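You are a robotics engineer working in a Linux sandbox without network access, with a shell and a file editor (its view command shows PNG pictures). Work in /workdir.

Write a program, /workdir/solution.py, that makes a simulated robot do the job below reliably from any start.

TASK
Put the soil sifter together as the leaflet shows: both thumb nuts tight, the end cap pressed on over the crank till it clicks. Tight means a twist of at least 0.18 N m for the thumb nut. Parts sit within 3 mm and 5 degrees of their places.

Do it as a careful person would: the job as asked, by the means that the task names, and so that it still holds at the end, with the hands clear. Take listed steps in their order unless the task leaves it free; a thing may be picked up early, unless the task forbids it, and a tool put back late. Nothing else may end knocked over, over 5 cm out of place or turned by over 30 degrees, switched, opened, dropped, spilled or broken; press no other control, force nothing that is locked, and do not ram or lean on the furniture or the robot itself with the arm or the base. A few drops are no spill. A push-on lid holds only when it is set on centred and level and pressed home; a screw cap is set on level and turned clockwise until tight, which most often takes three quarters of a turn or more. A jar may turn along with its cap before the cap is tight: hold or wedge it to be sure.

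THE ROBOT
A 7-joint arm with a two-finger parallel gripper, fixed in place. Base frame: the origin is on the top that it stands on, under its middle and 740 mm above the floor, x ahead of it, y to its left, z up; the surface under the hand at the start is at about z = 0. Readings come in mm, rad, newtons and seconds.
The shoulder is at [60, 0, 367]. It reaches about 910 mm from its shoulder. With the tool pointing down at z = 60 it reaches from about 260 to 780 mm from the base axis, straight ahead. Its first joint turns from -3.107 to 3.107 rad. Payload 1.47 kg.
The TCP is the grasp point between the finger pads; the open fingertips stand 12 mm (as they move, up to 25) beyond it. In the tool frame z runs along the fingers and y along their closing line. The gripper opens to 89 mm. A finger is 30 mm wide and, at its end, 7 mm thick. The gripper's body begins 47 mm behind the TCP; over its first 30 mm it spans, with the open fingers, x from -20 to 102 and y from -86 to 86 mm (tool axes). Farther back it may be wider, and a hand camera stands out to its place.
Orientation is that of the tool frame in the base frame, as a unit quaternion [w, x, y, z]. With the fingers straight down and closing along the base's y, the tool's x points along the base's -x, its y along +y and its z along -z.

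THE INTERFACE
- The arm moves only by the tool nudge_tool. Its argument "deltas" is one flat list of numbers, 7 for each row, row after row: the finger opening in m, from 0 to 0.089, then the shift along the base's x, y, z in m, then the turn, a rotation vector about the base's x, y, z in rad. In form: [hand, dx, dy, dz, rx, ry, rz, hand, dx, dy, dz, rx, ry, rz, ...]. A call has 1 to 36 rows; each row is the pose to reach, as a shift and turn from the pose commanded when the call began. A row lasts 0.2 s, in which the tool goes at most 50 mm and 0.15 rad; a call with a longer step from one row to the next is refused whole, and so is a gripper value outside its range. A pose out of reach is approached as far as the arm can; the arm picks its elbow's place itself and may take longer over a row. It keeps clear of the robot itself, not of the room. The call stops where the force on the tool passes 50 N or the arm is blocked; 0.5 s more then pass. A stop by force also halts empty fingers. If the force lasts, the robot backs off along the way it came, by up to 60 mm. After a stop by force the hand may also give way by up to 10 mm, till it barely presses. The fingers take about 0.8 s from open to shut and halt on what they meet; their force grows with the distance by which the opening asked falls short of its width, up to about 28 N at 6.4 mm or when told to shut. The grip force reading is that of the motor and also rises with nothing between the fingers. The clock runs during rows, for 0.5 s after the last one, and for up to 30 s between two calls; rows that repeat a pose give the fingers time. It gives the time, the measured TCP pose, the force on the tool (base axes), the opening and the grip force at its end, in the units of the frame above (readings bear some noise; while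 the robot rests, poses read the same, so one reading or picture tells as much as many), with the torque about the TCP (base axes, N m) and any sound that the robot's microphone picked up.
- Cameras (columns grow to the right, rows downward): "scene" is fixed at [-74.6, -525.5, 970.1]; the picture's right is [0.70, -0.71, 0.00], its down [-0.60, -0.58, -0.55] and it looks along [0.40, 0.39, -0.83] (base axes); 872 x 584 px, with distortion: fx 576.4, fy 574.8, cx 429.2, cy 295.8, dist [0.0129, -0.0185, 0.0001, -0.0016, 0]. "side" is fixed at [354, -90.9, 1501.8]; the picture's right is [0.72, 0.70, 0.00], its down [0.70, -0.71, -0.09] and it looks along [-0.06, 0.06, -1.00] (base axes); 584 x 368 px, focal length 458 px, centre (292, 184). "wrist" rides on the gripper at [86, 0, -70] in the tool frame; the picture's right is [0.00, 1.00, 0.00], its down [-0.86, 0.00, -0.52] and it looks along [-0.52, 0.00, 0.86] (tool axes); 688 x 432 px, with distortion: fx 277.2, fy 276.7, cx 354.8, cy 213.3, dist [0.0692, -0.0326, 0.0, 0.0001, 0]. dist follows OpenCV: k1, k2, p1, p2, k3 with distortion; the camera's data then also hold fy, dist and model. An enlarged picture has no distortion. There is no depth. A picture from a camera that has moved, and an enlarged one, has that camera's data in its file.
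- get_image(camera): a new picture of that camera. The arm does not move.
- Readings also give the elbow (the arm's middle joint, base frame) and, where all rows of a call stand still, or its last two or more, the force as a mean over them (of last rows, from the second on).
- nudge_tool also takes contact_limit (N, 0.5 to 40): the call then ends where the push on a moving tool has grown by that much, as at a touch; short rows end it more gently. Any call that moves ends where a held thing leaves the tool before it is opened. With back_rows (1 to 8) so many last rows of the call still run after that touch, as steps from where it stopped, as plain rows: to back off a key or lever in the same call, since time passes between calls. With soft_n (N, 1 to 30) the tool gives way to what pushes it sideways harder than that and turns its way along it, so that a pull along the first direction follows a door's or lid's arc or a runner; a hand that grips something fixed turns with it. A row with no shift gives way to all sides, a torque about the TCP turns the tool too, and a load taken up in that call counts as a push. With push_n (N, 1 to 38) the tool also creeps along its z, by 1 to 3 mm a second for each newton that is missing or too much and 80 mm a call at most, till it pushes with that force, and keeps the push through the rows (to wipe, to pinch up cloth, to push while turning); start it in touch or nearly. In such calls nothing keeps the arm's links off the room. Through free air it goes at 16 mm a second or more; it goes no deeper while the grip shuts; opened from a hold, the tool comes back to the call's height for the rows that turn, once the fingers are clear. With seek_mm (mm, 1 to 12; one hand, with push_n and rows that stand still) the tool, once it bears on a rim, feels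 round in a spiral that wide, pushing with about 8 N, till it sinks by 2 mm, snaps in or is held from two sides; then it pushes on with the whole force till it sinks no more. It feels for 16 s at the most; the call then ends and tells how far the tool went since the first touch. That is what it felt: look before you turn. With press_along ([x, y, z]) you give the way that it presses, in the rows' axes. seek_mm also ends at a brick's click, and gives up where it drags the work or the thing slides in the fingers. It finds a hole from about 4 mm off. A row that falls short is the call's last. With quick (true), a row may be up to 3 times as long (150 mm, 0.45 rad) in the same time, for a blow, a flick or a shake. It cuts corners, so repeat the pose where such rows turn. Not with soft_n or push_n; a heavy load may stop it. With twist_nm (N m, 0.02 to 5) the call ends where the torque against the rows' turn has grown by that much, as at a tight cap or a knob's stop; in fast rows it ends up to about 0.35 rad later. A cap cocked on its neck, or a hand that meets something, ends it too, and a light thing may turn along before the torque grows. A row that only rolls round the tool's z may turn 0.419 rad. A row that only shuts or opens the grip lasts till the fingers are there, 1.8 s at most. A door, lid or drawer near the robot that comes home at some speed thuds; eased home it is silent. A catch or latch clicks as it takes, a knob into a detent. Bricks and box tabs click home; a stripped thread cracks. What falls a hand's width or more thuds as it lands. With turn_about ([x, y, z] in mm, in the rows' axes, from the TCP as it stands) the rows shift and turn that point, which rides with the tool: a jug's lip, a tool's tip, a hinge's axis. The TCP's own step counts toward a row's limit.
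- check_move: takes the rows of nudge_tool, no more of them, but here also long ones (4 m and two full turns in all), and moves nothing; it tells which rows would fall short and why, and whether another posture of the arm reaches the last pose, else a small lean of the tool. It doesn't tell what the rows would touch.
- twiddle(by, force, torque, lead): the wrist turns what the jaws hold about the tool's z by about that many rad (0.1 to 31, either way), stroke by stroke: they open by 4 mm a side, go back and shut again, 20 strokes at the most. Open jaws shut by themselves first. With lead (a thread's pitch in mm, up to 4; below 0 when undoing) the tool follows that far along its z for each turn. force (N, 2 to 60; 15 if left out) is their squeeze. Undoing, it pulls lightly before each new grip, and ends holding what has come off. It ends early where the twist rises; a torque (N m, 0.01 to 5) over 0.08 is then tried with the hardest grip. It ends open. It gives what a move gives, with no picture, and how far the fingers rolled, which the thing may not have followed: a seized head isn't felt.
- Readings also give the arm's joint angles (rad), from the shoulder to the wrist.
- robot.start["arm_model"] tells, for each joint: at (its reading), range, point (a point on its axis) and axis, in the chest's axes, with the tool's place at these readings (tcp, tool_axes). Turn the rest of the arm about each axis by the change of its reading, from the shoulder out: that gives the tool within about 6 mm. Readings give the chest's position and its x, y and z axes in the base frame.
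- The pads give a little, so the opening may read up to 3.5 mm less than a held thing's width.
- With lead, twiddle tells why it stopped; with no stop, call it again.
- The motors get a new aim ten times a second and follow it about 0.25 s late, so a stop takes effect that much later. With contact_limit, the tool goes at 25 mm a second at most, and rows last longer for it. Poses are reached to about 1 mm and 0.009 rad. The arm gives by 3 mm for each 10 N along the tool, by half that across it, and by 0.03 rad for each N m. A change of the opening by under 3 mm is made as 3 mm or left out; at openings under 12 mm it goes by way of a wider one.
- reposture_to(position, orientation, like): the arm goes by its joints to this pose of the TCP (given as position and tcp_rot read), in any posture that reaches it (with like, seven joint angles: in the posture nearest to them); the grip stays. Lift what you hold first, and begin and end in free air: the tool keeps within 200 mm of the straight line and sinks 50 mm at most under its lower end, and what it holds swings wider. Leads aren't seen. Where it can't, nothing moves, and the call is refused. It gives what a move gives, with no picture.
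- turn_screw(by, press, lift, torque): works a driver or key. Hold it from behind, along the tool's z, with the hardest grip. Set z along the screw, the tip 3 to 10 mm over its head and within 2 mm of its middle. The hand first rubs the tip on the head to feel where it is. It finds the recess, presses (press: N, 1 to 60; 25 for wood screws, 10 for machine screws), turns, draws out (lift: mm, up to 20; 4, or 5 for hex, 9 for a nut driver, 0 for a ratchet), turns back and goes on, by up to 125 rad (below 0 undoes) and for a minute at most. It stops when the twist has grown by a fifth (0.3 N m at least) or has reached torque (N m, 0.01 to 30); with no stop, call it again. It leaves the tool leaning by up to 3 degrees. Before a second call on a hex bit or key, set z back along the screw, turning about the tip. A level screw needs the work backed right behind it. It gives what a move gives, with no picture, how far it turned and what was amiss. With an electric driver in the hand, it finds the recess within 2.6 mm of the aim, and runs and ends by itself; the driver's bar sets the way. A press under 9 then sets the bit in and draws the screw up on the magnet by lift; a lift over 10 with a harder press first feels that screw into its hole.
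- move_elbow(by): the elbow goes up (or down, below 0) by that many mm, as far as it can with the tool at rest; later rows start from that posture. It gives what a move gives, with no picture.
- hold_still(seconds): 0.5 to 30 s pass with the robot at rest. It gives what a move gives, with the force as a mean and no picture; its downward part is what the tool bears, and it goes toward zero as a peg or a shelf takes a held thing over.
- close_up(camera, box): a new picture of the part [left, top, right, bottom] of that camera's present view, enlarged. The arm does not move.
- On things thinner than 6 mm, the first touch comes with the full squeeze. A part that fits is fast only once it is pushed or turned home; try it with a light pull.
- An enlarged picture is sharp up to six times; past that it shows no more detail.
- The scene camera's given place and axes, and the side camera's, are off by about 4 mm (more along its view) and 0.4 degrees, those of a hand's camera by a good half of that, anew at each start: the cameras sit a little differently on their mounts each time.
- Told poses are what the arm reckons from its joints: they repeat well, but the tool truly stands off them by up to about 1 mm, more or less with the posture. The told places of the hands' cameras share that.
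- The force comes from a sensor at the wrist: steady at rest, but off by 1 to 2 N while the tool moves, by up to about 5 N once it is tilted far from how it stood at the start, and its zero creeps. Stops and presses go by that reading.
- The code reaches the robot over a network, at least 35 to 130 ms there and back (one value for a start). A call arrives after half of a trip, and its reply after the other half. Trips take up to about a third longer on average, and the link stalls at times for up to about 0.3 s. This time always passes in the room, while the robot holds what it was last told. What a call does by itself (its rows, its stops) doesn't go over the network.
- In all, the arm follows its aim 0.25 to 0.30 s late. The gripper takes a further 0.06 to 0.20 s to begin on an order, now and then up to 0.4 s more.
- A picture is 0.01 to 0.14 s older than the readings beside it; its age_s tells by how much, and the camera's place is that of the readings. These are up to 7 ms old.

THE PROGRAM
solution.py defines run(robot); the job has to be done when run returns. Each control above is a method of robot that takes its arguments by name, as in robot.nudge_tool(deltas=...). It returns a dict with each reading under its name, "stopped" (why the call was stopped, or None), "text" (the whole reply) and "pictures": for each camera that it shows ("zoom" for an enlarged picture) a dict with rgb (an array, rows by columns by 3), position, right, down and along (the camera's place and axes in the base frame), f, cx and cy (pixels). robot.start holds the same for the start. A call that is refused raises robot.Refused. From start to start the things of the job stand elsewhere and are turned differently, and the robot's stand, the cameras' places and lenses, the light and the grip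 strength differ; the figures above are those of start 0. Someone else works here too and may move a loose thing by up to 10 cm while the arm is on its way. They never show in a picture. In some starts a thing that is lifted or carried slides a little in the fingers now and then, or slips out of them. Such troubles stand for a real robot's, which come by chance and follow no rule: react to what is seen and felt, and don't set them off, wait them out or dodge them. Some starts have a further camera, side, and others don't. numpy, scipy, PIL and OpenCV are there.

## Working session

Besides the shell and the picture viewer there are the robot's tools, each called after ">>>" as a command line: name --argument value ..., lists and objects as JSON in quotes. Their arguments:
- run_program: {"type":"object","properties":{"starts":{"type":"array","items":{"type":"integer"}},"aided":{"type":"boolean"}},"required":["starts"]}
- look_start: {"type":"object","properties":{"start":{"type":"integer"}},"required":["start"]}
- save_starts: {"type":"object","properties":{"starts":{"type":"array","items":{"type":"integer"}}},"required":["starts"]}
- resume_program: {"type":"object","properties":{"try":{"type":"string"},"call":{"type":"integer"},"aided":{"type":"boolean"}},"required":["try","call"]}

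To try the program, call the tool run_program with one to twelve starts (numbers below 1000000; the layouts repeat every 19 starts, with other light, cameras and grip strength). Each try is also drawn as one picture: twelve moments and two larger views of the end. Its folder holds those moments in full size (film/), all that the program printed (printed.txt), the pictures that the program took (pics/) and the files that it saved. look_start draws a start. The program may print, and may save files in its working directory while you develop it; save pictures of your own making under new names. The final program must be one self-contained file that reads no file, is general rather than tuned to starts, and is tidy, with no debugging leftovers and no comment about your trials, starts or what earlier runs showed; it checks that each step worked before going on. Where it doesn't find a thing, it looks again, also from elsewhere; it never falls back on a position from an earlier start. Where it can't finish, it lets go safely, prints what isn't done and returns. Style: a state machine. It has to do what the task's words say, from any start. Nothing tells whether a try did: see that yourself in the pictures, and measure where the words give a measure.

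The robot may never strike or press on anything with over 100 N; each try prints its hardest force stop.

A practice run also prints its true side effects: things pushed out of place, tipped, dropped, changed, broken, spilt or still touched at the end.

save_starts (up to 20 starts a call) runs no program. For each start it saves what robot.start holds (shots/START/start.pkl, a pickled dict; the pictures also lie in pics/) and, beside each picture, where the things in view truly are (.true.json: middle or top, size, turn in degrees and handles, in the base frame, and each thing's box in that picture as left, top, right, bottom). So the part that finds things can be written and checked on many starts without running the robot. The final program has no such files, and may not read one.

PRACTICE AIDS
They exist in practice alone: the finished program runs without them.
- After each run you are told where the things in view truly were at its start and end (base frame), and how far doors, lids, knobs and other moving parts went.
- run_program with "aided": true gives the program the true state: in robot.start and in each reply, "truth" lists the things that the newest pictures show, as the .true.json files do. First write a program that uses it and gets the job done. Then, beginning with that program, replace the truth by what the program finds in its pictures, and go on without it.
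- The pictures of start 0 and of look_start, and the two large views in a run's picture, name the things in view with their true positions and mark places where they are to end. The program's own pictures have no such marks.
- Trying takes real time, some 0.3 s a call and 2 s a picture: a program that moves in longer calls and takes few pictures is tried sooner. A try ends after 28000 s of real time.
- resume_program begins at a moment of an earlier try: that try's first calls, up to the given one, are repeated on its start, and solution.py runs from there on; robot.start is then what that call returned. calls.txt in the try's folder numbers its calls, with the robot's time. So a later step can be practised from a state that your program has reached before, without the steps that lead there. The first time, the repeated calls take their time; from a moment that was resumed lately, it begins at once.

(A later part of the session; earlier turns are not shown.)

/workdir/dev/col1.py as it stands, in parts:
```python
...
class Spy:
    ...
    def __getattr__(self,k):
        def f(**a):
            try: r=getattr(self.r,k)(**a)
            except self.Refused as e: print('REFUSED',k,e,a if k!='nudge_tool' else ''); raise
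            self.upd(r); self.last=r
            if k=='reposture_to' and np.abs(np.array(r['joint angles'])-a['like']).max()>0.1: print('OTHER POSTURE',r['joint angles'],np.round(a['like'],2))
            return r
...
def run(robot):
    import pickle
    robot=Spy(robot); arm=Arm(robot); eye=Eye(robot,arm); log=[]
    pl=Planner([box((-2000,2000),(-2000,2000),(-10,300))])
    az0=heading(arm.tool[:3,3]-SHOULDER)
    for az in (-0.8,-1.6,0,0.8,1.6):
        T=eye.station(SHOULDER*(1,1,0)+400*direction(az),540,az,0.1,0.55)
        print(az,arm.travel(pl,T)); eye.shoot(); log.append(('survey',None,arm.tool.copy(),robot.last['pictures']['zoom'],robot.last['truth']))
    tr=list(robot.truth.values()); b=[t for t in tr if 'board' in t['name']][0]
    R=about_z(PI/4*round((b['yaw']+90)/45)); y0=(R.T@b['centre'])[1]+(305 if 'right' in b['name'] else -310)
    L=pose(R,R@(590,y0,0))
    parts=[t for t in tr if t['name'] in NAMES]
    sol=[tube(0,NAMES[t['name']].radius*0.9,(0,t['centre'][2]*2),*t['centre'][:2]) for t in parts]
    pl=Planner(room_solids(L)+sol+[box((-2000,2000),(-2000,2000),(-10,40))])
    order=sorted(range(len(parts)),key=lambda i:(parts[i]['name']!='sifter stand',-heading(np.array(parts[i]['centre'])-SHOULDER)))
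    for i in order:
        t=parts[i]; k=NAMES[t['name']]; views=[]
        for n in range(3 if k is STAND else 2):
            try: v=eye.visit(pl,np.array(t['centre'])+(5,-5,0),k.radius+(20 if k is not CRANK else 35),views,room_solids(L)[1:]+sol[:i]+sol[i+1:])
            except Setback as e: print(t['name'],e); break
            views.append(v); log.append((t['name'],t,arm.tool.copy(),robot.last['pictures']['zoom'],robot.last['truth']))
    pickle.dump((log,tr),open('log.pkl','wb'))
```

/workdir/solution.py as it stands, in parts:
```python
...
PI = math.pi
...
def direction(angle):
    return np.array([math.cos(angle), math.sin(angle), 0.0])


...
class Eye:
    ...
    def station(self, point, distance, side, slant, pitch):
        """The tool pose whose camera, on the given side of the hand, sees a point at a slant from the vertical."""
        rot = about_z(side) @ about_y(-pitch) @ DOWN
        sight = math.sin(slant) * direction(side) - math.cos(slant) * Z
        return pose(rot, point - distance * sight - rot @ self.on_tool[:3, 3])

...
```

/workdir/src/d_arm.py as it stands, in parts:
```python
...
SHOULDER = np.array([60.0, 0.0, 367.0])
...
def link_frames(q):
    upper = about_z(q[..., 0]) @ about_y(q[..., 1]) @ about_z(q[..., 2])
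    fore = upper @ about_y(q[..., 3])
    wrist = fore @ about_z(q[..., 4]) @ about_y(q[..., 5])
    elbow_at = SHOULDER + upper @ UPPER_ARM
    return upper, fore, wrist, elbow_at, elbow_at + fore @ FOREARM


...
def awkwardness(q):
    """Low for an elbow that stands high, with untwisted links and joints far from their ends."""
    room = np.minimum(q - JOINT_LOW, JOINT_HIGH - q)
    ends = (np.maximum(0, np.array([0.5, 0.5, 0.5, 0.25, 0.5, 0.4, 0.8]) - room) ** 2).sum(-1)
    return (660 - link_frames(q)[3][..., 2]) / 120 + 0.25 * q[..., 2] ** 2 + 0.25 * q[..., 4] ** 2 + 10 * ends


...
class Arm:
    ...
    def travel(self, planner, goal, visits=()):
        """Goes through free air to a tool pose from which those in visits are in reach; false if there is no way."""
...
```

>>> run_program --starts '[20,21,22,23,24,25,26,27,28]' --aided true

```text
start 20: the program ran to its end; ended at 86 s after 71 calls; force stops 0; side effects: none; picture: runs/013_start20/film.png
truly, at the start (base frame, mm): sifter stand middle [326.0, -118.0, 68.0], turned -24.0 degrees; sifter drum middle [237.0, 116.0, 35.0], turned -84.0 degrees; blue mesh middle [432.0, 247.0, 19.0], turned 84.0 degrees; red paddle middle [439.0, -387.0, 52.0], turned -169.0 degrees; green bridge middle [200.0, -425.0, 26.0], turned -90.0 degrees; crank middle [499.0, -511.0, 16.0], turned -60.0 degrees; thumb nut middle [280.0, -364.0, 17.0], turned 139.0 degrees; thumb nut middle [289.0, -472.0, 17.0], turned 46.0 degrees; yellow end cap middle [315.0, -538.0, 17.0], turned 144.0 degrees; right sifter parts board middle [320.0, -425.0, 19.0], turned -90.0 degrees
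truly, at the end (base frame, mm): sifter stand middle [326.0, -118.0, 68.0], turned -24.0 degrees; sifter drum middle [237.0, 116.0, 35.0], turned -84.0 degrees; blue mesh middle [432.0, 247.0, 19.0], turned 84.0 degrees; red paddle middle [439.0, -387.0, 52.0], turned -169.0 degrees; green bridge middle [200.0, -425.0, 26.0], turned -90.0 degrees; crank middle [499.0, -511.0, 16.0], turned -60.0 degrees; thumb nut middle [280.0, -364.0, 17.0], turned 139.0 degrees; thumb nut middle [289.0, -472.0, 17.0], turned 46.0 degrees; yellow end cap middle [315.0, -538.0, 17.0], turned 144.0 degrees; right sifter parts board middle [320.0, -425.0, 19.0], turned -90.0 degrees; sifter leaflet middle [594.0, -117.0, 133.0], turned -90.0 degrees
-0.8 True
-1.6 True
0 True
0.8 True
1.6 True

start 21: the program ran to its end; ended at 61 s after 56 calls; force stops 0; side effects: none; picture: runs/013_start21/film.png
truly, at the start (base frame, mm): sifter stand middle [289.0, 89.0, 68.0], turned 81.0 degrees; sifter drum middle [218.0, 341.0, 35.0], turned -91.0 degrees; blue mesh middle [400.0, 413.0, 19.0], turned -97.0 degrees; red paddle middle [289.0, -136.0, 52.0], turned -180.0 degrees; green bridge middle [189.0, -238.0, 26.0], turned -92.0 degrees; crank middle [370.0, -382.0, 30.0], turned 138.0 degrees; thumb nut middle [332.0, -253.0, 17.0], turned -33.0 degrees; thumb nut middle [383.0, -203.0, 17.0], turned 10.0 degrees; yellow end cap middle [447.0, -239.0, 17.0], turned 102.0 degrees; sifter leaflet middle [590.0, 80.0, 133.0], turned -90.0 degrees
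truly, at the end (base frame, mm): sifter stand middle [289.0, 89.0, 68.0], turned 81.0 degrees; sifter drum middle [218.0, 341.0, 35.0], turned -91.0 degrees; blue mesh middle [400.0, 413.0, 19.0], turned -97.0 degrees; red paddle middle [289.0, -136.0, 52.0], turned -180.0 degrees; green bridge middle [189.0, -238.0, 26.0], turned -92.0 degrees; crank middle [370.0, -382.0, 30.0], turned 138.0 degrees; thumb nut middle [332.0, -253.0, 17.0], turned -33.0 degrees; thumb nut middle [383.0, -203.0, 17.0], turned 10.0 degrees; yellow end cap middle [447.0, -239.0, 17.0], turned 102.0 degrees; right sifter parts board middle [309.0, -242.0, 19.0], turned -92.0 degrees
-0.8 True
-1.6 True
0 True
0.8 True
1.6 True

start 22: the program ran to its end; ended at 99 s after 75 calls; force stops 0; side effects: none; picture: runs/013_start22/film.png
truly, at the start (base frame, mm): sifter stand middle [432.0, 39.0, 68.0], turned -142.0 degrees; sifter drum middle [230.0, 121.0, 35.0], turned -45.0 degrees; blue mesh middle [305.0, 345.0, 19.0], turned -85.0 degrees; red paddle middle [663.0, -123.0, 52.0], turned -106.0 degrees; green bridge middle [583.0, -301.0, 26.0], turned -45.0 degrees; crank middle [847.0, -243.0, 30.0], turned -151.0 degrees; thumb nut middle [763.0, -71.0, 12.0], turned -7.0 degrees; thumb nut middle [677.0, -277.0, 17.0], turned 0.0 degrees; yellow end cap middle [707.0, -205.0, 17.0], turned -138.0 degrees; right sifter parts board middle [668.0, -216.0, 19.0], turned -45.0 degrees
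truly, at the end (base frame, mm): sifter stand middle [432.0, 39.0, 68.0], turned -142.0 degrees; sifter drum middle [230.0, 121.0, 35.0], turned -45.0 degrees; blue mesh middle [305.0, 345.0, 19.0], turned -85.0 degrees; red paddle middle [663.0, -123.0, 52.0], turned -106.0 degrees; green bridge middle [583.0, -301.0, 26.0], turned -45.0 degrees; crank middle [847.0, -243.0, 30.0], turned -151.0 degrees; thumb nut middle [763.0, -71.0, 12.0], turned -7.0 degrees; thumb nut middle [677.0, -277.0, 17.0], turned 0.0 degrees; yellow end cap middle [707.0, -205.0, 17.0], turned -138.0 degrees; right sifter parts board middle [668.0, -216.0, 19.0], turned -45.0 degrees
-0.8 True
-1.6 True
0 True
0.8 True
1.6 True
OTHER POSTURE [-0.202, -0.059, -0.017, 2.328, 0.0, 0.871, 1.066] [-0.4  -0.06  0.19  2.32  0.01  0.88  1.05]

start 23: the program ran to its end; ended at 82 s after 72 calls; force stops 0; side effects: none; picture: runs/013_start23/film.png
truly, at the start (base frame, mm): sifter stand middle [325.0, -119.0, 68.0], turned 74.0 degrees; sifter drum middle [248.0, 123.0, 35.0], turned -90.0 degrees; blue mesh middle [402.0, 257.0, 19.0], turned -90.0 degrees; red paddle middle [385.0, -422.0, 52.0], turned -17.0 degrees; green bridge middle [200.0, -425.0, 26.0], turned -90.0 degrees; crank middle [372.0, -533.0, 30.0], turned -14.0 degrees; thumb nut middle [487.0, -383.0, 13.0], turned 99.0 degrees; thumb nut middle [490.0, -428.0, 10.0], turned -69.0 degrees; yellow end cap middle [280.0, -500.0, 17.0], turned -90.0 degrees; sifter leaflet middle [590.0, -120.0, 133.0], turned -90.0 degrees; right sifter parts board middle [320.0, -425.0, 19.0], turned -90.0 degrees
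truly, at the end (base frame, mm): sifter stand middle [325.0, -119.0, 68.0], turned 74.0 degrees; sifter drum middle [248.0, 123.0, 35.0], turned -90.0 degrees; blue mesh middle [402.0, 257.0, 19.0], turned -90.0 degrees; red paddle middle [385.0, -422.0, 52.0], turned -17.0 degrees; green bridge middle [200.0, -425.0, 26.0], turned -90.0 degrees; crank middle [372.0, -533.0, 30.0], turned -14.0 degrees; thumb nut middle [487.0, -383.0, 13.0], turned 99.0 degrees; thumb nut middle [490.0, -428.0, 10.0], turned -69.0 degrees; yellow end cap middle [280.0, -500.0, 17.0], turned -90.0 degrees; right sifter parts board middle [320.0, -425.0, 19.0], turned -90.0 degrees; sifter leaflet middle [590.0, -120.0, 133.0], turned -90.0 degrees
-0.8 True
-1.6 True
0 True
0.8 True
1.6 True

start 24: the program ran to its end; ended at 81 s after 62 calls; force stops 0; side effects: none; picture: runs/013_start24/film.png
truly, at the start (base frame, mm): sifter stand middle [276.0, -92.0, 68.0], turned 89.0 degrees; sifter drum middle [233.0, 138.0, 35.0], turned -87.0 degrees; blue mesh middle [398.0, 303.0, 19.0], turned -170.0 degrees; red paddle middle [437.0, -406.0, 21.0], turned -40.0 degrees; green bridge middle [194.0, -380.0, 26.0], turned -88.0 degrees; crank middle [341.0, -474.0, 30.0], turned -162.0 degrees; thumb nut middle [298.0, -297.0, 17.0], turned -52.0 degrees; thumb nut middle [432.0, -481.0, 17.0], turned 156.0 degrees; yellow end cap middle [340.0, -356.0, 17.0], turned -81.0 degrees; sifter leaflet middle [593.0, -60.0, 133.0], turned -90.0 degrees; left sifter parts board middle [301.0, 204.0, 5.0], turned -87.0 degrees
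truly, at the end (base frame, mm): sifter stand middle [276.0, -92.0, 68.0], turned 89.0 degrees; sifter drum middle [233.0, 138.0, 35.0], turned -87.0 degrees; blue mesh middle [398.0, 303.0, 19.0], turned -170.0 degrees; red paddle middle [437.0, -406.0, 21.0], turned -40.0 degrees; green bridge middle [194.0, -380.0, 26.0], turned -88.0 degrees; crank middle [341.0, -474.0, 30.0], turned -162.0 degrees; thumb nut middle [298.0, -297.0, 17.0], turned -52.0 degrees; thumb nut middle [432.0, -481.0, 17.0], turned 156.0 degrees; yellow end cap middle [340.0, -356.0, 17.0], turned -81.0 degrees; right sifter parts board middle [313.0, -376.0, 19.0], turned -88.0 degrees
-0.8 True
-1.6 True
0 True
0.8 True
1.6 True
OTHER POSTURE [0.23, 0.007, 0.499, 2.536, -0.01, 0.6, -1.107] [-0.06  0.01  0.79  2.53 -0.01  0.6  -1.1 ]
OTHER POSTURE [-1.997, 0.042, 1.096, 2.534, -0.065, 0.592, -1.536] [-2.1   0.05  1.2   2.54 -0.09  0.59 -1.51]
OTHER POSTURE [-2.03, -0.019, 0.707, 2.382, 0.019, 0.773, 1.264] [-2.22 -0.02  0.89  2.38  0.02  0.77  1.26]

start 25: the program ran to its end; ended at 91 s after 69 calls; force stops 0; side effects: none; picture: runs/013_start25/film.png
truly, at the start (base frame, mm): sifter stand middle [266.0, -171.0, 68.0], turned 69.0 degrees; sifter drum middle [237.0, 72.0, 35.0], turned -86.0 degrees; blue mesh middle [432.0, 189.0, 19.0], turned 86.0 degrees; red paddle middle [430.0, -456.0, 52.0], turned 72.0 degrees; green bridge middle [200.0, -475.0, 26.0], turned -90.0 degrees; crank middle [435.0, -629.0, 25.0], turned 89.0 degrees; thumb nut middle [280.0, -385.0, 17.0], turned -90.0 degrees; thumb nut middle [345.0, -424.0, 17.0], turned 176.0 degrees; yellow end cap middle [337.0, -577.0, 17.0], turned 72.0 degrees; sifter leaflet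 middle [590.0, -170.0, 133.0], turned -90.0 degrees; right sifter parts board middle [320.0, -475.0, 19.0], turned -90.0 degrees
truly, at the end (base frame, mm): sifter stand middle [266.0, -171.0, 68.0], turned 69.0 degrees; sifter drum middle [237.0, 72.0, 35.0], turned -86.0 degrees; blue mesh middle [432.0, 189.0, 19.0], turned 86.0 degrees; red paddle middle [419.0, -427.0, 52.0], turned 73.0 degrees; green bridge middle [200.0, -475.0, 26.0], turned -90.0 degrees; crank middle [435.0, -629.0, 25.0], turned 89.0 degrees; thumb nut middle [280.0, -385.0, 17.0], turned -90.0 degrees; thumb nut middle [345.0, -424.0, 17.0], turned 176.0 degrees; yellow end cap middle [337.0, -577.0, 17.0], turned 72.0 degrees; right sifter parts board middle [320.0, -475.0, 19.0], turned -90.0 degrees
-0.8 True
OTHER POSTURE [-0.419, -1.436, -0.543, 2.621, -0.995, 1.525, 0.855] [-0.32 -1.49 -0.55  2.61 -1.04  1.62  0.9 ]
-1.6 True
0 True
0.8 True
1.6 True

start 26: the program ran to its end; ended at 88 s after 77 calls; force stops 0; side effects: none; picture: runs/013_start26/film.png
truly, at the start (base frame, mm): sifter stand middle [335.0, -116.0, 68.0], turned 83.0 degrees; sifter drum middle [222.0, 111.0, 35.0], turned -89.0 degrees; blue mesh middle [460.0, 230.0, 18.0], turned -118.0 degrees; red paddle middle [406.0, -412.0, 52.0], turned -16.0 degrees; green bridge middle [179.0, -407.0, 26.0], turned -92.0 degrees; crank middle [324.0, -487.0, 30.0], turned -173.0 degrees; thumb nut middle [311.0, -410.0, 17.0], turned 176.0 degrees; thumb nut middle [443.0, -567.0, 17.0], turned -4.0 degrees; yellow end cap middle [285.0, -542.0, 17.0], turned -34.0 degrees; right sifter parts board middle [299.0, -412.0, 19.0], turned -92.0 degrees
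truly, at the end (base frame, mm): sifter stand middle [335.0, -116.0, 68.0], turned 83.0 degrees; sifter drum middle [222.0, 111.0, 35.0], turned -89.0 degrees; blue mesh middle [460.0, 230.0, 18.0], turned -118.0 degrees; red paddle middle [406.0, -412.0, 52.0], turned -16.0 degrees; green bridge middle [179.0, -407.0, 26.0], turned -92.0 degrees; crank middle [324.0, -487.0, 30.0], turned -173.0 degrees; thumb nut middle [311.0, -410.0, 17.0], turned 176.0 degrees; thumb nut middle [443.0, -567.0, 17.0], turned -4.0 degrees; yellow end cap middle [285.0, -542.0, 17.0], turned -34.0 degrees; right sifter parts board middle [299.0, -412.0, 19.0], turned -92.0 degrees; sifter leaflet middle [593.0, -139.0, 133.0], turned -91.0 degrees
REFUSED reposture_to it found no way there; nothing moved {'position': [260.2228622123297, -246.04695972981995, 406.8022956877816], 'orientation': [0.10272942932726455, 0.8091242658495025, -0.5365339948591594, 0.21655451767180872], 'like': [-1.3782981477510206, -1.0723673317732714, 0.3962930105988917, 2.706308258796289, 0.4494030245631729, 1.0042409052809997, -0.0769915966386554]}
REFUSED reposture_to it found no way there; nothing moved {'position': [259.74443709931813, -242.37882783630442, 408.6732547999156], 'orientation': [0.10310552278731275, 0.8156104345306846, -0.5255031919987838, 0.21907821766326324], 'like': [-1.339779343678603, -1.0798393750918716, 0.3683191558865481, 2.7134314923989806, 0.4226318245911258, 1.0029453613054002, -0.0769915966386554]}
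REFUSED reposture_to it found no way there; nothing moved {'position': [258.7718342870198, -241.19862811200383, 408.67325479991564], 'orientation': [0.1031055227873128, 0.8156104345306846, -0.5255031919987838, 0.21907821766326327], 'like': [-1.3383941715167458, -1.0865847420740082, 0.3660963419311686, 2.716123153553366, 0.4217288305920901, 1.007377906283077, -0.0769915966386554]}
-0.8 True
-1.6 True
0 True
0.8 True
1.6 True
OTHER POSTURE [-1.587, 0.286, 0.553, 2.663, 0.297, -0.162, -0.562] [-1.57  0.28  0.51  2.67  0.14 -0.17 -0.44]

start 27: the program ran to its end; ended at 96 s after 70 calls; force stops 0; side effects: none; picture: runs/013_start27/film.png
truly, at the start (base frame, mm): sifter stand middle [318.0, -304.0, 68.0], turned -80.0 degrees; sifter drum middle [235.0, -67.0, 35.0], turned -90.0 degrees; blue mesh middle [438.0, 46.0, 19.0], turned -2.0 degrees; red paddle middle [360.0, -705.0, 52.0], turned -165.0 degrees; green bridge middle [200.0, -625.0, 26.0], turned -90.0 degrees; crank middle [339.0, -566.0, 30.0], turned -113.0 degrees; thumb nut middle [489.0, -657.0, 12.0], turned -124.0 degrees; thumb nut middle [280.0, -615.0, 17.0], turned -90.0 degrees; yellow end cap middle [286.0, -568.0, 17.0], turned -21.0 degrees; sifter leaflet middle [590.0, -320.0, 133.0], turned -90.0 degrees; left sifter parts board middle [307.0, -5.0, 5.0], turned -90.0 degrees
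truly, at the end (base frame, mm): sifter stand middle [318.0, -304.0, 68.0], turned -80.0 degrees; sifter drum middle [235.0, -67.0, 35.0], turned -90.0 degrees; blue mesh middle [438.0, 46.0, 19.0], turned -2.0 degrees; red paddle middle [360.0, -705.0, 52.0], turned -165.0 degrees; green bridge middle [200.0, -625.0, 26.0], turned -90.0 degrees; crank middle [339.0, -566.0, 30.0], turned -113.0 degrees; thumb nut middle [489.0, -657.0, 12.0], turned -124.0 degrees; thumb nut middle [280.0, -615.0, 17.0], turned -90.0 degrees; yellow end cap middle [286.0, -568.0, 17.0], turned -21.0 degrees; right sifter parts board middle [320.0, -625.0, 19.0], turned -90.0 degrees
-0.8 True
-1.6 True
0 True
0.8 True
1.6 True
OTHER POSTURE [-0.202, 0.047, -0.962, 2.224, 0.047, 0.892, 1.049] [-0.33  0.04 -0.83  2.23  0.04  0.89  1.05]

start 28: the program ran to its end; ended at 67 s after 60 calls; force stops 0; side effects: none; picture: runs/013_start28/film.png
truly, at the start (base frame, mm): sifter stand middle [341.0, 81.0, 68.0], turned 158.0 degrees; sifter drum middle [238.0, 342.0, 35.0], turned -90.0 degrees; blue mesh middle [392.0, 476.0, 19.0], turned -90.0 degrees; red paddle middle [435.0, -192.0, 52.0], turned 166.0 degrees; green bridge middle [176.0, -210.0, 26.0], turned -89.0 degrees; crank middle [403.0, -309.0, 33.0], turned 116.0 degrees; thumb nut middle [291.0, -131.0, 17.0], turned 159.0 degrees; thumb nut middle [315.0, -288.0, 17.0], turned 49.0 degrees; yellow end cap middle [298.0, -221.0, 17.0], turned -142.0 degrees; right sifter parts board middle [296.0, -207.0, 19.0], turned -89.0 degrees
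truly, at the end (base frame, mm): sifter stand middle [341.0, 81.0, 68.0], turned 158.0 degrees; sifter drum middle [238.0, 342.0, 35.0], turned -90.0 degrees; blue mesh middle [392.0, 476.0, 19.0], turned -90.0 degrees; red paddle middle [435.0, -192.0, 52.0], turned 166.0 degrees; green bridge middle [176.0, -210.0, 26.0], turned -89.0 degrees; crank middle [403.0, -309.0, 33.0], turned 116.0 degrees; thumb nut middle [291.0, -131.0, 17.0], turned 159.0 degrees; thumb nut middle [315.0, -288.0, 17.0], turned 49.0 degrees; yellow end cap middle [298.0, -221.0, 17.0], turned -142.0 degrees; right sifter parts board middle [296.0, -207.0, 19.0], turned -89.0 degrees
-0.8 True
-1.6 True
0 True
0.8 True
1.6 True
OTHER POSTURE [-0.675, -0.019, -0.003, 2.908, 0.007, 0.251, 1.211] [-0.87 -0.02  0.2   2.91  0.01  0.25  1.21]
```

```bash
cd /workdir
python3 - <<'E'
s=open('dev/col1.py').read()
a=s.index("    az0=heading"); b=s.index("        print(az,arm")
s=s[:a]+'''    sg=1 if arm.q[6]>0 else -1
    for az in (-1.5,-0.9,-0.3,0.3,0.9,1.5):
        T=eye.station(SHOULDER*(1,1,0)+360*direction(az),510,az-sg*PI/2,0,0.35)
'''+s[b:]
s=s.replace("print(az,arm.travel(pl,T));","ok=arm.travel(pl,T); print(ok,arm.q.round(1)) if az==-1.5 or not ok else 0;")
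s=s.replace("np.abs(np.array(r['joint angles'])-a['like']).max()>0.1","np.abs(np.array(r['joint angles'])-a['like']).max()>0.35")
open('dev/col1.py','w').write(s)
s=open('src/d_arm.py').read()
s=s.replace("    return (660 - link_frames(q)[3][..., 2]) / 120 + 0.25 * q[..., 2] ** 2 + 0.25 * q[..., 4] ** 2 + 10 * ends",
"    twist = q[..., 2] ** 2 + q[..., 4] ** 2 + 16 * np.minimum(0, q[..., 1] + 0.6) ** 2\n    return (660 - link_frames(q)[3][..., 2]) / 120 + 0.25 * twist + 10 * ends")
open('src/d_arm.py','w').write(s)
E
cat src/*.py dev/col1.py > solution.py
```

```text
(no output)
```

>>> run_program --starts '[29,30,31,32,33,34,35,36,37,38,41,46]' --aided true

```text
start 29: the program ran to its end; ended at 104 s after 75 calls; force stops 0; side effects: none; picture: runs/014_start29/film.png
truly, at the start (base frame, mm): sifter stand middle [307.0, -213.0, 68.0], turned -89.0 degrees; sifter drum middle [230.0, 48.0, 35.0], turned -90.0 degrees; blue mesh middle [411.0, 125.0, 19.0], turned -87.0 degrees; red paddle middle [404.0, -493.0, 53.0], turned -91.0 degrees; green bridge middle [198.0, -555.0, 26.0], turned -91.0 degrees; crank middle [291.0, -587.0, 30.0], turned 52.0 degrees; thumb nut middle [276.0, -479.0, 17.0], turned 85.0 degrees; thumb nut middle [488.0, -497.0, 12.0], turned -20.0 degrees; yellow end cap middle [440.0, -680.0, 17.0], turned 31.0 degrees; right sifter parts board middle [318.0, -556.0, 19.0], turned -91.0 degrees; sifter leaflet middle [590.0, -220.0, 133.0], turned -90.0 degrees
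truly, at the end (base frame, mm): sifter stand middle [307.0, -213.0, 68.0], turned -89.0 degrees; sifter drum middle [230.0, 48.0, 35.0], turned -90.0 degrees; blue mesh middle [411.0, 125.0, 19.0], turned -87.0 degrees; red paddle middle [404.0, -493.0, 53.0], turned -91.0 degrees; green bridge middle [198.0, -555.0, 26.0], turned -91.0 degrees; crank middle [291.0, -587.0, 30.0], turned 52.0 degrees; thumb nut middle [276.0, -479.0, 17.0], turned 85.0 degrees; thumb nut middle [488.0, -497.0, 12.0], turned -20.0 degrees; yellow end cap middle [440.0, -680.0, 17.0], turned 31.0 degrees; right sifter parts board middle [318.0, -556.0, 19.0], turned -91.0 degrees
True [-1.4 -0.3  0.2  2.1 -0.3  1.4  1.9]

start 30: the program ran to its end; ended at 79 s after 63 calls; force stops 0; side effects: none; picture: runs/014_start30/film.png
truly, at the start (base frame, mm): sifter stand middle [361.0, -212.0, 68.0], turned -96.0 degrees; sifter drum middle [228.0, 32.0, 35.0], turned -92.0 degrees; blue mesh middle [455.0, 161.0, 19.0], turned -174.0 degrees; red paddle middle [301.0, -686.0, 13.0], turned 111.0 degrees; green bridge middle [176.0, -523.0, 26.0], turned -87.0 degrees; crank middle [489.0, -622.0, 16.0], turned 66.0 degrees; thumb nut middle [453.0, -476.0, 17.0], turned 150.0 degrees; thumb nut middle [286.0, -456.0, 17.0], turned 47.0 degrees; yellow end cap middle [312.0, -547.0, 17.0], turned 177.0 degrees; sifter leaflet middle [595.0, -243.0, 133.0], turned -89.0 degrees; left sifter parts board middle [302.0, 91.0, 5.0], turned -92.0 degrees
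truly, at the end (base frame, mm): sifter stand middle [361.0, -212.0, 68.0], turned -96.0 degrees; sifter drum middle [228.0, 32.0, 35.0], turned -92.0 degrees; blue mesh middle [455.0, 161.0, 19.0], turned -174.0 degrees; red paddle middle [301.0, -686.0, 13.0], turned 111.0 degrees; green bridge middle [176.0, -523.0, 26.0], turned -87.0 degrees; crank middle [489.0, -622.0, 16.0], turned 66.0 degrees; thumb nut middle [453.0, -476.0, 17.0], turned 150.0 degrees; thumb nut middle [286.0, -456.0, 17.0], turned 47.0 degrees; yellow end cap middle [312.0, -547.0, 17.0], turned 177.0 degrees; right sifter parts board middle [296.0, -516.0, 19.0], turned -87.0 degrees; sifter leaflet middle [595.0, -243.0, 133.0], turned -89.0 degrees
True [-1.2 -0.3  0.   2.1 -0.3  1.5  2. ]

start 31: the program ran to its end; ended at 79 s after 60 calls; force stops 0; side effects: none; picture: runs/014_start31/film.png
truly, at the start (base frame, mm): sifter stand middle [332.0, -76.0, 68.0], turned 150.0 degrees; sifter drum middle [238.0, 177.0, 35.0], turned -91.0 degrees; blue mesh middle [428.0, 242.0, 19.0], turned -174.0 degrees; red paddle middle [394.0, -319.0, 53.0], turned -93.0 degrees; green bridge middle [185.0, -372.0, 26.0], turned -93.0 degrees; crank middle [348.0, -484.0, 30.0], turned -80.0 degrees; thumb nut middle [320.0, -344.0, 17.0], turned -47.0 degrees; thumb nut middle [294.0, -394.0, 17.0], turned 175.0 degrees; yellow end cap middle [492.0, -499.0, 8.0], turned -160.0 degrees; sifter leaflet middle [590.0, -70.0, 133.0], turned -90.0 degrees; right sifter parts board middle [305.0, -379.0, 19.0], turned -93.0 degrees; left sifter parts board middle [312.0, 238.0, 5.0], turned -91.0 degrees
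truly, at the end (base frame, mm): sifter stand middle [332.0, -76.0, 68.0], turned 150.0 degrees; sifter drum middle [238.0, 177.0, 35.0], turned -91.0 degrees; blue mesh middle [428.0, 242.0, 19.0], turned -174.0 degrees; red paddle middle [394.0, -319.0, 53.0], turned -93.0 degrees; green bridge middle [185.0, -372.0, 26.0], turned -93.0 degrees; crank middle [348.0, -484.0, 30.0], turned -80.0 degrees; thumb nut middle [320.0, -344.0, 17.0], turned -47.0 degrees; thumb nut middle [294.0, -394.0, 17.0], turned 175.0 degrees; yellow end cap middle [492.0, -499.0, 8.0], turned -160.0 degrees; right sifter parts board middle [305.0, -379.0, 19.0], turned -93.0 degrees; sifter leaflet middle [590.0, -70.0, 133.0], turned -90.0 degrees
True [-1.4 -0.3  0.2  2.1 -0.3  1.5  1.9]

start 32: the program ran to its end; ended at 83 s after 62 calls; force stops 0; side effects: none; picture: runs/014_start32/film.png
truly, at the start (base frame, mm): sifter stand middle [314.0, -164.0, 68.0], turned 89.0 degrees; sifter drum middle [248.0, 73.0, 35.0], turned -90.0 degrees; blue mesh middle [440.0, 146.0, 19.0], turned 163.0 degrees; red paddle middle [450.0, -639.0, 12.0], turned 7.0 degrees; green bridge middle [162.0, -483.0, 26.0], turned -82.0 degrees; crank middle [287.0, -393.0, 30.0], turned -95.0 degrees; thumb nut middle [306.0, -580.0, 17.0], turned -111.0 degrees; thumb nut middle [381.0, -396.0, 17.0], turned 144.0 degrees; yellow end cap middle [310.0, -454.0, 17.0], turned -80.0 degrees; right sifter parts board middle [281.0, -465.0, 19.0], turned -82.0 degrees; sifter leaflet middle [595.0, -193.0, 133.0], turned -90.0 degrees
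truly, at the end (base frame, mm): sifter stand middle [314.0, -164.0, 68.0], turned 89.0 degrees; sifter drum middle [248.0, 73.0, 35.0], turned -90.0 degrees; blue mesh middle [440.0, 146.0, 19.0], turned 163.0 degrees; red paddle middle [410.0, -667.0, 13.0], turned 13.0 degrees; green bridge middle [162.0, -483.0, 26.0], turned -82.0 degrees; crank middle [287.0, -393.0, 30.0], turned -95.0 degrees; thumb nut middle [306.0, -580.0, 17.0], turned -111.0 degrees; thumb nut middle [381.0, -396.0, 17.0], turned 144.0 degrees; yellow end cap middle [310.0, -454.0, 17.0], turned -80.0 degrees; right sifter parts board middle [281.0, -465.0, 19.0], turned -82.0 degrees
True [-1.4 -0.3  0.2  2.1 -0.3  1.4  1.9]

start 33: the program ran to its end; ended at 79 s after 58 calls; force stops 0; side effects: none; picture: runs/014_start33/film.png
truly, at the start (base frame, mm): sifter stand middle [325.0, 78.0, 68.0], turned 75.0 degrees; sifter drum middle [212.0, 333.0, 35.0], turned -89.0 degrees; blue mesh middle [449.0, 450.0, 18.0], turned -174.0 degrees; red paddle middle [324.0, -204.0, 52.0], turned 29.0 degrees; green bridge middle [200.0, -225.0, 26.0], turned -90.0 degrees; crank middle [295.0, -90.0, 30.0], turned -15.0 degrees; thumb nut middle [348.0, -336.0, 17.0], turned 138.0 degrees; thumb nut middle [288.0, -344.0, 17.0], turned -124.0 degrees; yellow end cap middle [458.0, -396.0, 10.0], turned -2.0 degrees; sifter leaflet middle [590.0, 80.0, 133.0], turned -90.0 degrees; left sifter parts board middle [283.0, 396.0, 5.0], turned -89.0 degrees
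truly, at the end (base frame, mm): sifter stand middle [325.0, 78.0, 68.0], turned 75.0 degrees; sifter drum middle [212.0, 333.0, 35.0], turned -89.0 degrees; blue mesh middle [449.0, 450.0, 18.0], turned -174.0 degrees; red paddle middle [324.0, -204.0, 52.0], turned 29.0 degrees; green bridge middle [200.0, -225.0, 26.0], turned -90.0 degrees; crank middle [295.0, -90.0, 30.0], turned -15.0 degrees; thumb nut middle [348.0, -336.0, 17.0], turned 138.0 degrees; thumb nut middle [288.0, -344.0, 17.0], turned -124.0 degrees; yellow end cap middle [458.0, -396.0, 10.0], turned -2.0 degrees; right sifter parts board middle [320.0, -225.0, 19.0], turned -90.0 degrees
True [-1.6 -0.3 -0.2  2.1  0.3  1.5 -1.9]

start 34: the program ran to its end; ended at 99 s after 73 calls; force stops 0; side effects: none; picture: runs/014_start34/film.png
truly, at the start (base frame, mm): sifter stand middle [326.0, -184.0, 68.0], turned -93.0 degrees; sifter drum middle [229.0, 50.0, 35.0], turned -94.0 degrees; blue mesh middle [470.0, 162.0, 19.0], turned 99.0 degrees; red paddle middle [471.0, -512.0, 13.0], turned -156.0 degrees; green bridge middle [167.0, -484.0, 26.0], turned -94.0 degrees; crank middle [284.0, -615.0, 30.0], turned 22.0 degrees; thumb nut middle [300.0, -544.0, 17.0], turned 132.0 degrees; thumb nut middle [306.0, -420.0, 17.0], turned 56.0 degrees; yellow end cap middle [397.0, -616.0, 17.0], turned 143.0 degrees; sifter leaflet middle [596.0, -173.0, 133.0], turned -89.0 degrees
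truly, at the end (base frame, mm): sifter stand middle [326.0, -184.0, 68.0], turned -93.0 degrees; sifter drum middle [229.0, 50.0, 35.0], turned -94.0 degrees; blue mesh middle [470.0, 162.0, 19.0], turned 99.0 degrees; red paddle middle [471.0, -512.0, 13.0], turned -156.0 degrees; green bridge middle [167.0, -484.0, 26.0], turned -94.0 degrees; crank middle [284.0, -615.0, 30.0], turned 22.0 degrees; thumb nut middle [300.0, -544.0, 17.0], turned 132.0 degrees; thumb nut middle [306.0, -420.0, 17.0], turned 56.0 degrees; yellow end cap middle [397.0, -616.0, 17.0], turned 143.0 degrees; right sifter parts board middle [287.0, -492.0, 19.0], turned -94.0 degrees
True [-1.4 -0.3  0.2  2.1 -0.3  1.4  1.9]

start 35: the program ran to its end; ended at 78 s after 64 calls; force stops 0; side effects: none; picture: runs/014_start35/film.png
truly, at the start (base frame, mm): sifter stand middle [312.0, -316.0, 68.0], turned -163.0 degrees; sifter drum middle [241.0, -79.0, 35.0], turned 177.0 degrees; blue mesh middle [462.0, 48.0, 18.0], turned 21.0 degrees; red paddle middle [405.0, -560.0, 53.0], turned -90.0 degrees; green bridge middle [200.0, -625.0, 26.0], turned -90.0 degrees; crank middle [423.0, -675.0, 30.0], turned 148.0 degrees; thumb nut middle [279.0, -628.0, 17.0], turned -33.0 degrees; thumb nut middle [336.0, -693.0, 17.0], turned -102.0 degrees; yellow end cap middle [340.0, -572.0, 17.0], turned 174.0 degrees; right sifter parts board middle [320.0, -625.0, 19.0], turned -90.0 degrees
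truly, at the end (base frame, mm): sifter stand middle [312.0, -316.0, 68.0], turned -163.0 degrees; sifter drum middle [241.0, -79.0, 35.0], turned 177.0 degrees; blue mesh middle [462.0, 48.0, 18.0], turned 21.0 degrees; red paddle middle [405.0, -560.0, 53.0], turned -90.0 degrees; green bridge middle [200.0, -625.0, 26.0], turned -90.0 degrees; crank middle [423.0, -675.0, 30.0], turned 148.0 degrees; thumb nut middle [279.0, -628.0, 17.0], turned -33.0 degrees; thumb nut middle [336.0, -693.0, 17.0], turned -102.0 degrees; yellow end cap middle [340.0, -572.0, 17.0], turned 174.0 degrees; right sifter parts board middle [320.0, -625.0, 19.0], turned -90.0 degrees
truly, parts that move: brown carton right bottom flap turns from 90 (shut) to 0 (open) degrees: -0 at the start, -0 to -0 on the way, -0 at the end; brown carton right wall turns from 90 (shut) to 0 (open) degrees: 2 at the start, 2 to 2 on the way, 2 at the end; brown carton back bottom flap turns from 90 (shut) to 0 (open) degrees: 0 at the start, 0 to 0 on the way, 0 at the end
True [-1.6 -0.3  0.4  2.1 -0.2  1.4  1.9]

start 36: the program ran to its end; ended at 84 s after 67 calls; force stops 0; side effects: none; picture: runs/014_start36/film.png
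truly, at the start (base frame, mm): sifter stand middle [309.0, -111.0, 68.0], turned 32.0 degrees; sifter drum middle [248.0, 123.0, 35.0], turned -90.0 degrees; blue mesh middle [464.0, 220.0, 19.0], turned 12.0 degrees; red paddle middle [364.0, -372.0, 52.0], turned 58.0 degrees; green bridge middle [200.0, -425.0, 26.0], turned -90.0 degrees; crank middle [349.0, -485.0, 30.0], turned 150.0 degrees; thumb nut middle [280.0, -335.0, 17.0], turned -90.0 degrees; thumb nut middle [475.0, -377.0, 17.0], turned -59.0 degrees; yellow end cap middle [279.0, -539.0, 17.0], turned -139.0 degrees; sifter leaflet middle [590.0, -120.0, 133.0], turned -90.0 degrees; right sifter parts board middle [320.0, -425.0, 19.0], turned -90.0 degrees
truly, at the end (base frame, mm): sifter stand middle [309.0, -111.0, 68.0], turned 32.0 degrees; sifter drum middle [248.0, 123.0, 35.0], turned -90.0 degrees; blue mesh middle [464.0, 220.0, 19.0], turned 12.0 degrees; red paddle middle [306.0, -383.0, 52.0], turned 64.0 degrees; green bridge middle [200.0, -425.0, 26.0], turned -90.0 degrees; crank middle [349.0, -485.0, 30.0], turned 150.0 degrees; thumb nut middle [280.0, -335.0, 17.0], turned -90.0 degrees; thumb nut middle [475.0, -377.0, 17.0], turned -59.0 degrees; yellow end cap middle [279.0, -539.0, 17.0], turned -139.0 degrees; right sifter parts board middle [320.0, -425.0, 19.0], turned -90.0 degrees; sifter leaflet middle [590.0, -120.0, 133.0], turned -90.0 degrees
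True [-1.  -0.3 -0.1  2.1 -0.4  1.5  2. ]

start 37: the program ran to its end; ended at 81 s after 56 calls; force stops 0; side effects: none; picture: runs/014_start37/film.png
truly, at the start (base frame, mm): sifter stand middle [314.0, -59.0, 68.0], turned -16.0 degrees; sifter drum middle [210.0, 174.0, 35.0], turned -93.0 degrees; blue mesh middle [436.0, 254.0, 19.0], turned 110.0 degrees; red paddle middle [405.0, -310.0, 53.0], turned -90.0 degrees; green bridge middle [200.0, -375.0, 26.0], turned -90.0 degrees; crank middle [434.0, -510.0, 33.0], turned 116.0 degrees; thumb nut middle [470.0, -338.0, 17.0], turned -104.0 degrees; thumb nut middle [287.0, -288.0, 17.0], turned 67.0 degrees; yellow end cap middle [351.0, -367.0, 17.0], turned 9.0 degrees; right sifter parts board middle [320.0, -375.0, 19.0], turned -90.0 degrees
truly, at the end (base frame, mm): sifter stand middle [314.0, -59.0, 68.0], turned -16.0 degrees; sifter drum middle [210.0, 174.0, 35.0], turned -93.0 degrees; blue mesh middle [436.0, 254.0, 19.0], turned 110.0 degrees; red paddle middle [405.0, -310.0, 53.0], turned -90.0 degrees; green bridge middle [200.0, -375.0, 26.0], turned -90.0 degrees; crank middle [434.0, -510.0, 33.0], turned 116.0 degrees; thumb nut middle [470.0, -338.0, 17.0], turned -104.0 degrees; thumb nut middle [287.0, -288.0, 17.0], turned 67.0 degrees; yellow end cap middle [351.0, -367.0, 17.0], turned 9.0 degrees; right sifter parts board middle [320.0, -375.0, 19.0], turned -90.0 degrees
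True [-0.8 -0.3 -0.3  2.1 -0.4  1.5  2.1]

start 38: the program ran to its end; ended at 68 s after 52 calls; force stops 0; side effects: none; picture: runs/014_start38/film.png
truly, at the start (base frame, mm): sifter stand middle [327.0, 6.0, 68.0], turned 15.0 degrees; sifter drum middle [223.0, 224.0, 35.0], turned -85.0 degrees; blue mesh middle [416.0, 367.0, 19.0], turned 81.0 degrees; red paddle middle [406.0, -353.0, 21.0], turned -69.0 degrees; green bridge middle [171.0, -312.0, 26.0], turned -93.0 degrees; crank middle [330.0, -292.0, 30.0], turned -37.0 degrees; thumb nut middle [334.0, -403.0, 17.0], turned 123.0 degrees; thumb nut middle [283.0, -485.0, 14.0], turned 2.0 degrees; yellow end cap middle [285.0, -349.0, 17.0], turned 48.0 degrees; sifter leaflet middle [590.0, -12.0, 133.0], turned -91.0 degrees; left sifter parts board middle [290.0, 292.0, 5.0], turned -85.0 degrees
truly, at the end (base frame, mm): sifter stand middle [327.0, 6.0, 68.0], turned 15.0 degrees; sifter drum middle [223.0, 224.0, 35.0], turned -85.0 degrees; blue mesh middle [416.0, 367.0, 19.0], turned 81.0 degrees; red paddle middle [406.0, -353.0, 21.0], turned -69.0 degrees; green bridge middle [171.0, -312.0, 26.0], turned -93.0 degrees; crank middle [330.0, -292.0, 30.0], turned -37.0 degrees; thumb nut middle [334.0, -403.0, 17.0], turned 123.0 degrees; thumb nut middle [283.0, -485.0, 14.0], turned 2.0 degrees; yellow end cap middle [285.0, -349.0, 17.0], turned 48.0 degrees; right sifter parts board middle [291.0, -319.0, 19.0], turned -93.0 degrees
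True [-1.3 -0.4 -0.5  2.1  0.2  1.4 -1.9]

start 41: the program ran to its end; ended at 89 s after 70 calls; force stops 0; side effects: none; picture: runs/014_start41/film.png
truly, at the start (base frame, mm): sifter stand middle [432.0, 39.0, 68.0], turned -142.0 degrees; sifter drum middle [230.0, 121.0, 35.0], turned -45.0 degrees; blue mesh middle [305.0, 345.0, 19.0], turned -85.0 degrees; red paddle middle [663.0, -123.0, 52.0], turned -106.0 degrees; green bridge middle [583.0, -301.0, 26.0], turned -45.0 degrees; crank middle [847.0, -243.0, 30.0], turned -151.0 degrees; thumb nut middle [763.0, -71.0, 12.0], turned -7.0 degrees; thumb nut middle [677.0, -277.0, 17.0], turned 0.0 degrees; yellow end cap middle [707.0, -205.0, 17.0], turned -138.0 degrees; sifter leaflet middle [643.0, 196.0, 133.0], turned -45.0 degrees; left sifter parts board middle [237.0, 216.0, 5.0], turned -45.0 degrees
truly, at the end (base frame, mm): sifter stand middle [432.0, 39.0, 68.0], turned -142.0 degrees; sifter drum middle [230.0, 121.0, 35.0], turned -45.0 degrees; blue mesh middle [305.0, 345.0, 19.0], turned -85.0 degrees; red paddle middle [663.0, -123.0, 52.0], turned -106.0 degrees; green bridge middle [583.0, -301.0, 26.0], turned -45.0 degrees; crank middle [847.0, -243.0, 30.0], turned -151.0 degrees; thumb nut middle [763.0, -71.0, 12.0], turned -7.0 degrees; thumb nut middle [677.0, -277.0, 17.0], turned 0.0 degrees; yellow end cap middle [707.0, -205.0, 17.0], turned -138.0 degrees; right sifter parts board middle [668.0, -216.0, 19.0], turned -45.0 degrees
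True [-1.3 -0.4 -0.4  2.1  0.2  1.4 -1.9]

start 46: the program ran to its end; ended at 94 s after 69 calls; force stops 0; side effects: none; picture: runs/014_start46/film.png
truly, at the start (base frame, mm): sifter stand middle [318.0, -304.0, 68.0], turned -80.0 degrees; sifter drum middle [235.0, -67.0, 35.0], turned -90.0 degrees; blue mesh middle [438.0, 46.0, 19.0], turned -2.0 degrees; red paddle middle [360.0, -705.0, 52.0], turned -165.0 degrees; green bridge middle [200.0, -625.0, 26.0], turned -90.0 degrees; crank middle [339.0, -566.0, 30.0], turned -113.0 degrees; thumb nut middle [489.0, -657.0, 12.0], turned -124.0 degrees; thumb nut middle [280.0, -615.0, 17.0], turned -90.0 degrees; yellow end cap middle [286.0, -568.0, 17.0], turned -21.0 degrees; sifter leaflet middle [590.0, -320.0, 133.0], turned -90.0 degrees
truly, at the end (base frame, mm): sifter stand middle [318.0, -304.0, 68.0], turned -80.0 degrees; sifter drum middle [235.0, -67.0, 35.0], turned -90.0 degrees; blue mesh middle [438.0, 46.0, 19.0], turned -2.0 degrees; red paddle middle [360.0, -705.0, 52.0], turned -165.0 degrees; green bridge middle [200.0, -625.0, 26.0], turned -90.0 degrees; crank middle [339.0, -566.0, 30.0], turned -113.0 degrees; thumb nut middle [489.0, -657.0, 12.0], turned -124.0 degrees; thumb nut middle [280.0, -615.0, 17.0], turned -90.0 degrees; yellow end cap middle [286.0, -568.0, 17.0], turned -21.0 degrees; right sifter parts board middle [320.0, -625.0, 19.0], turned -90.0 degrees
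truly, parts that move: brown carton right bottom flap turns from 90 (shut) to 0 (open) degrees: -0 at the start, -0 to -0 on the way, -0 at the end; brown carton right wall turns from 90 (shut) to 0 (open) degrees: 2 at the start, 2 to 2 on the way, 2 at the end
True [-1.2 -0.3  0.   2.1 -0.3  1.5  2. ]
```

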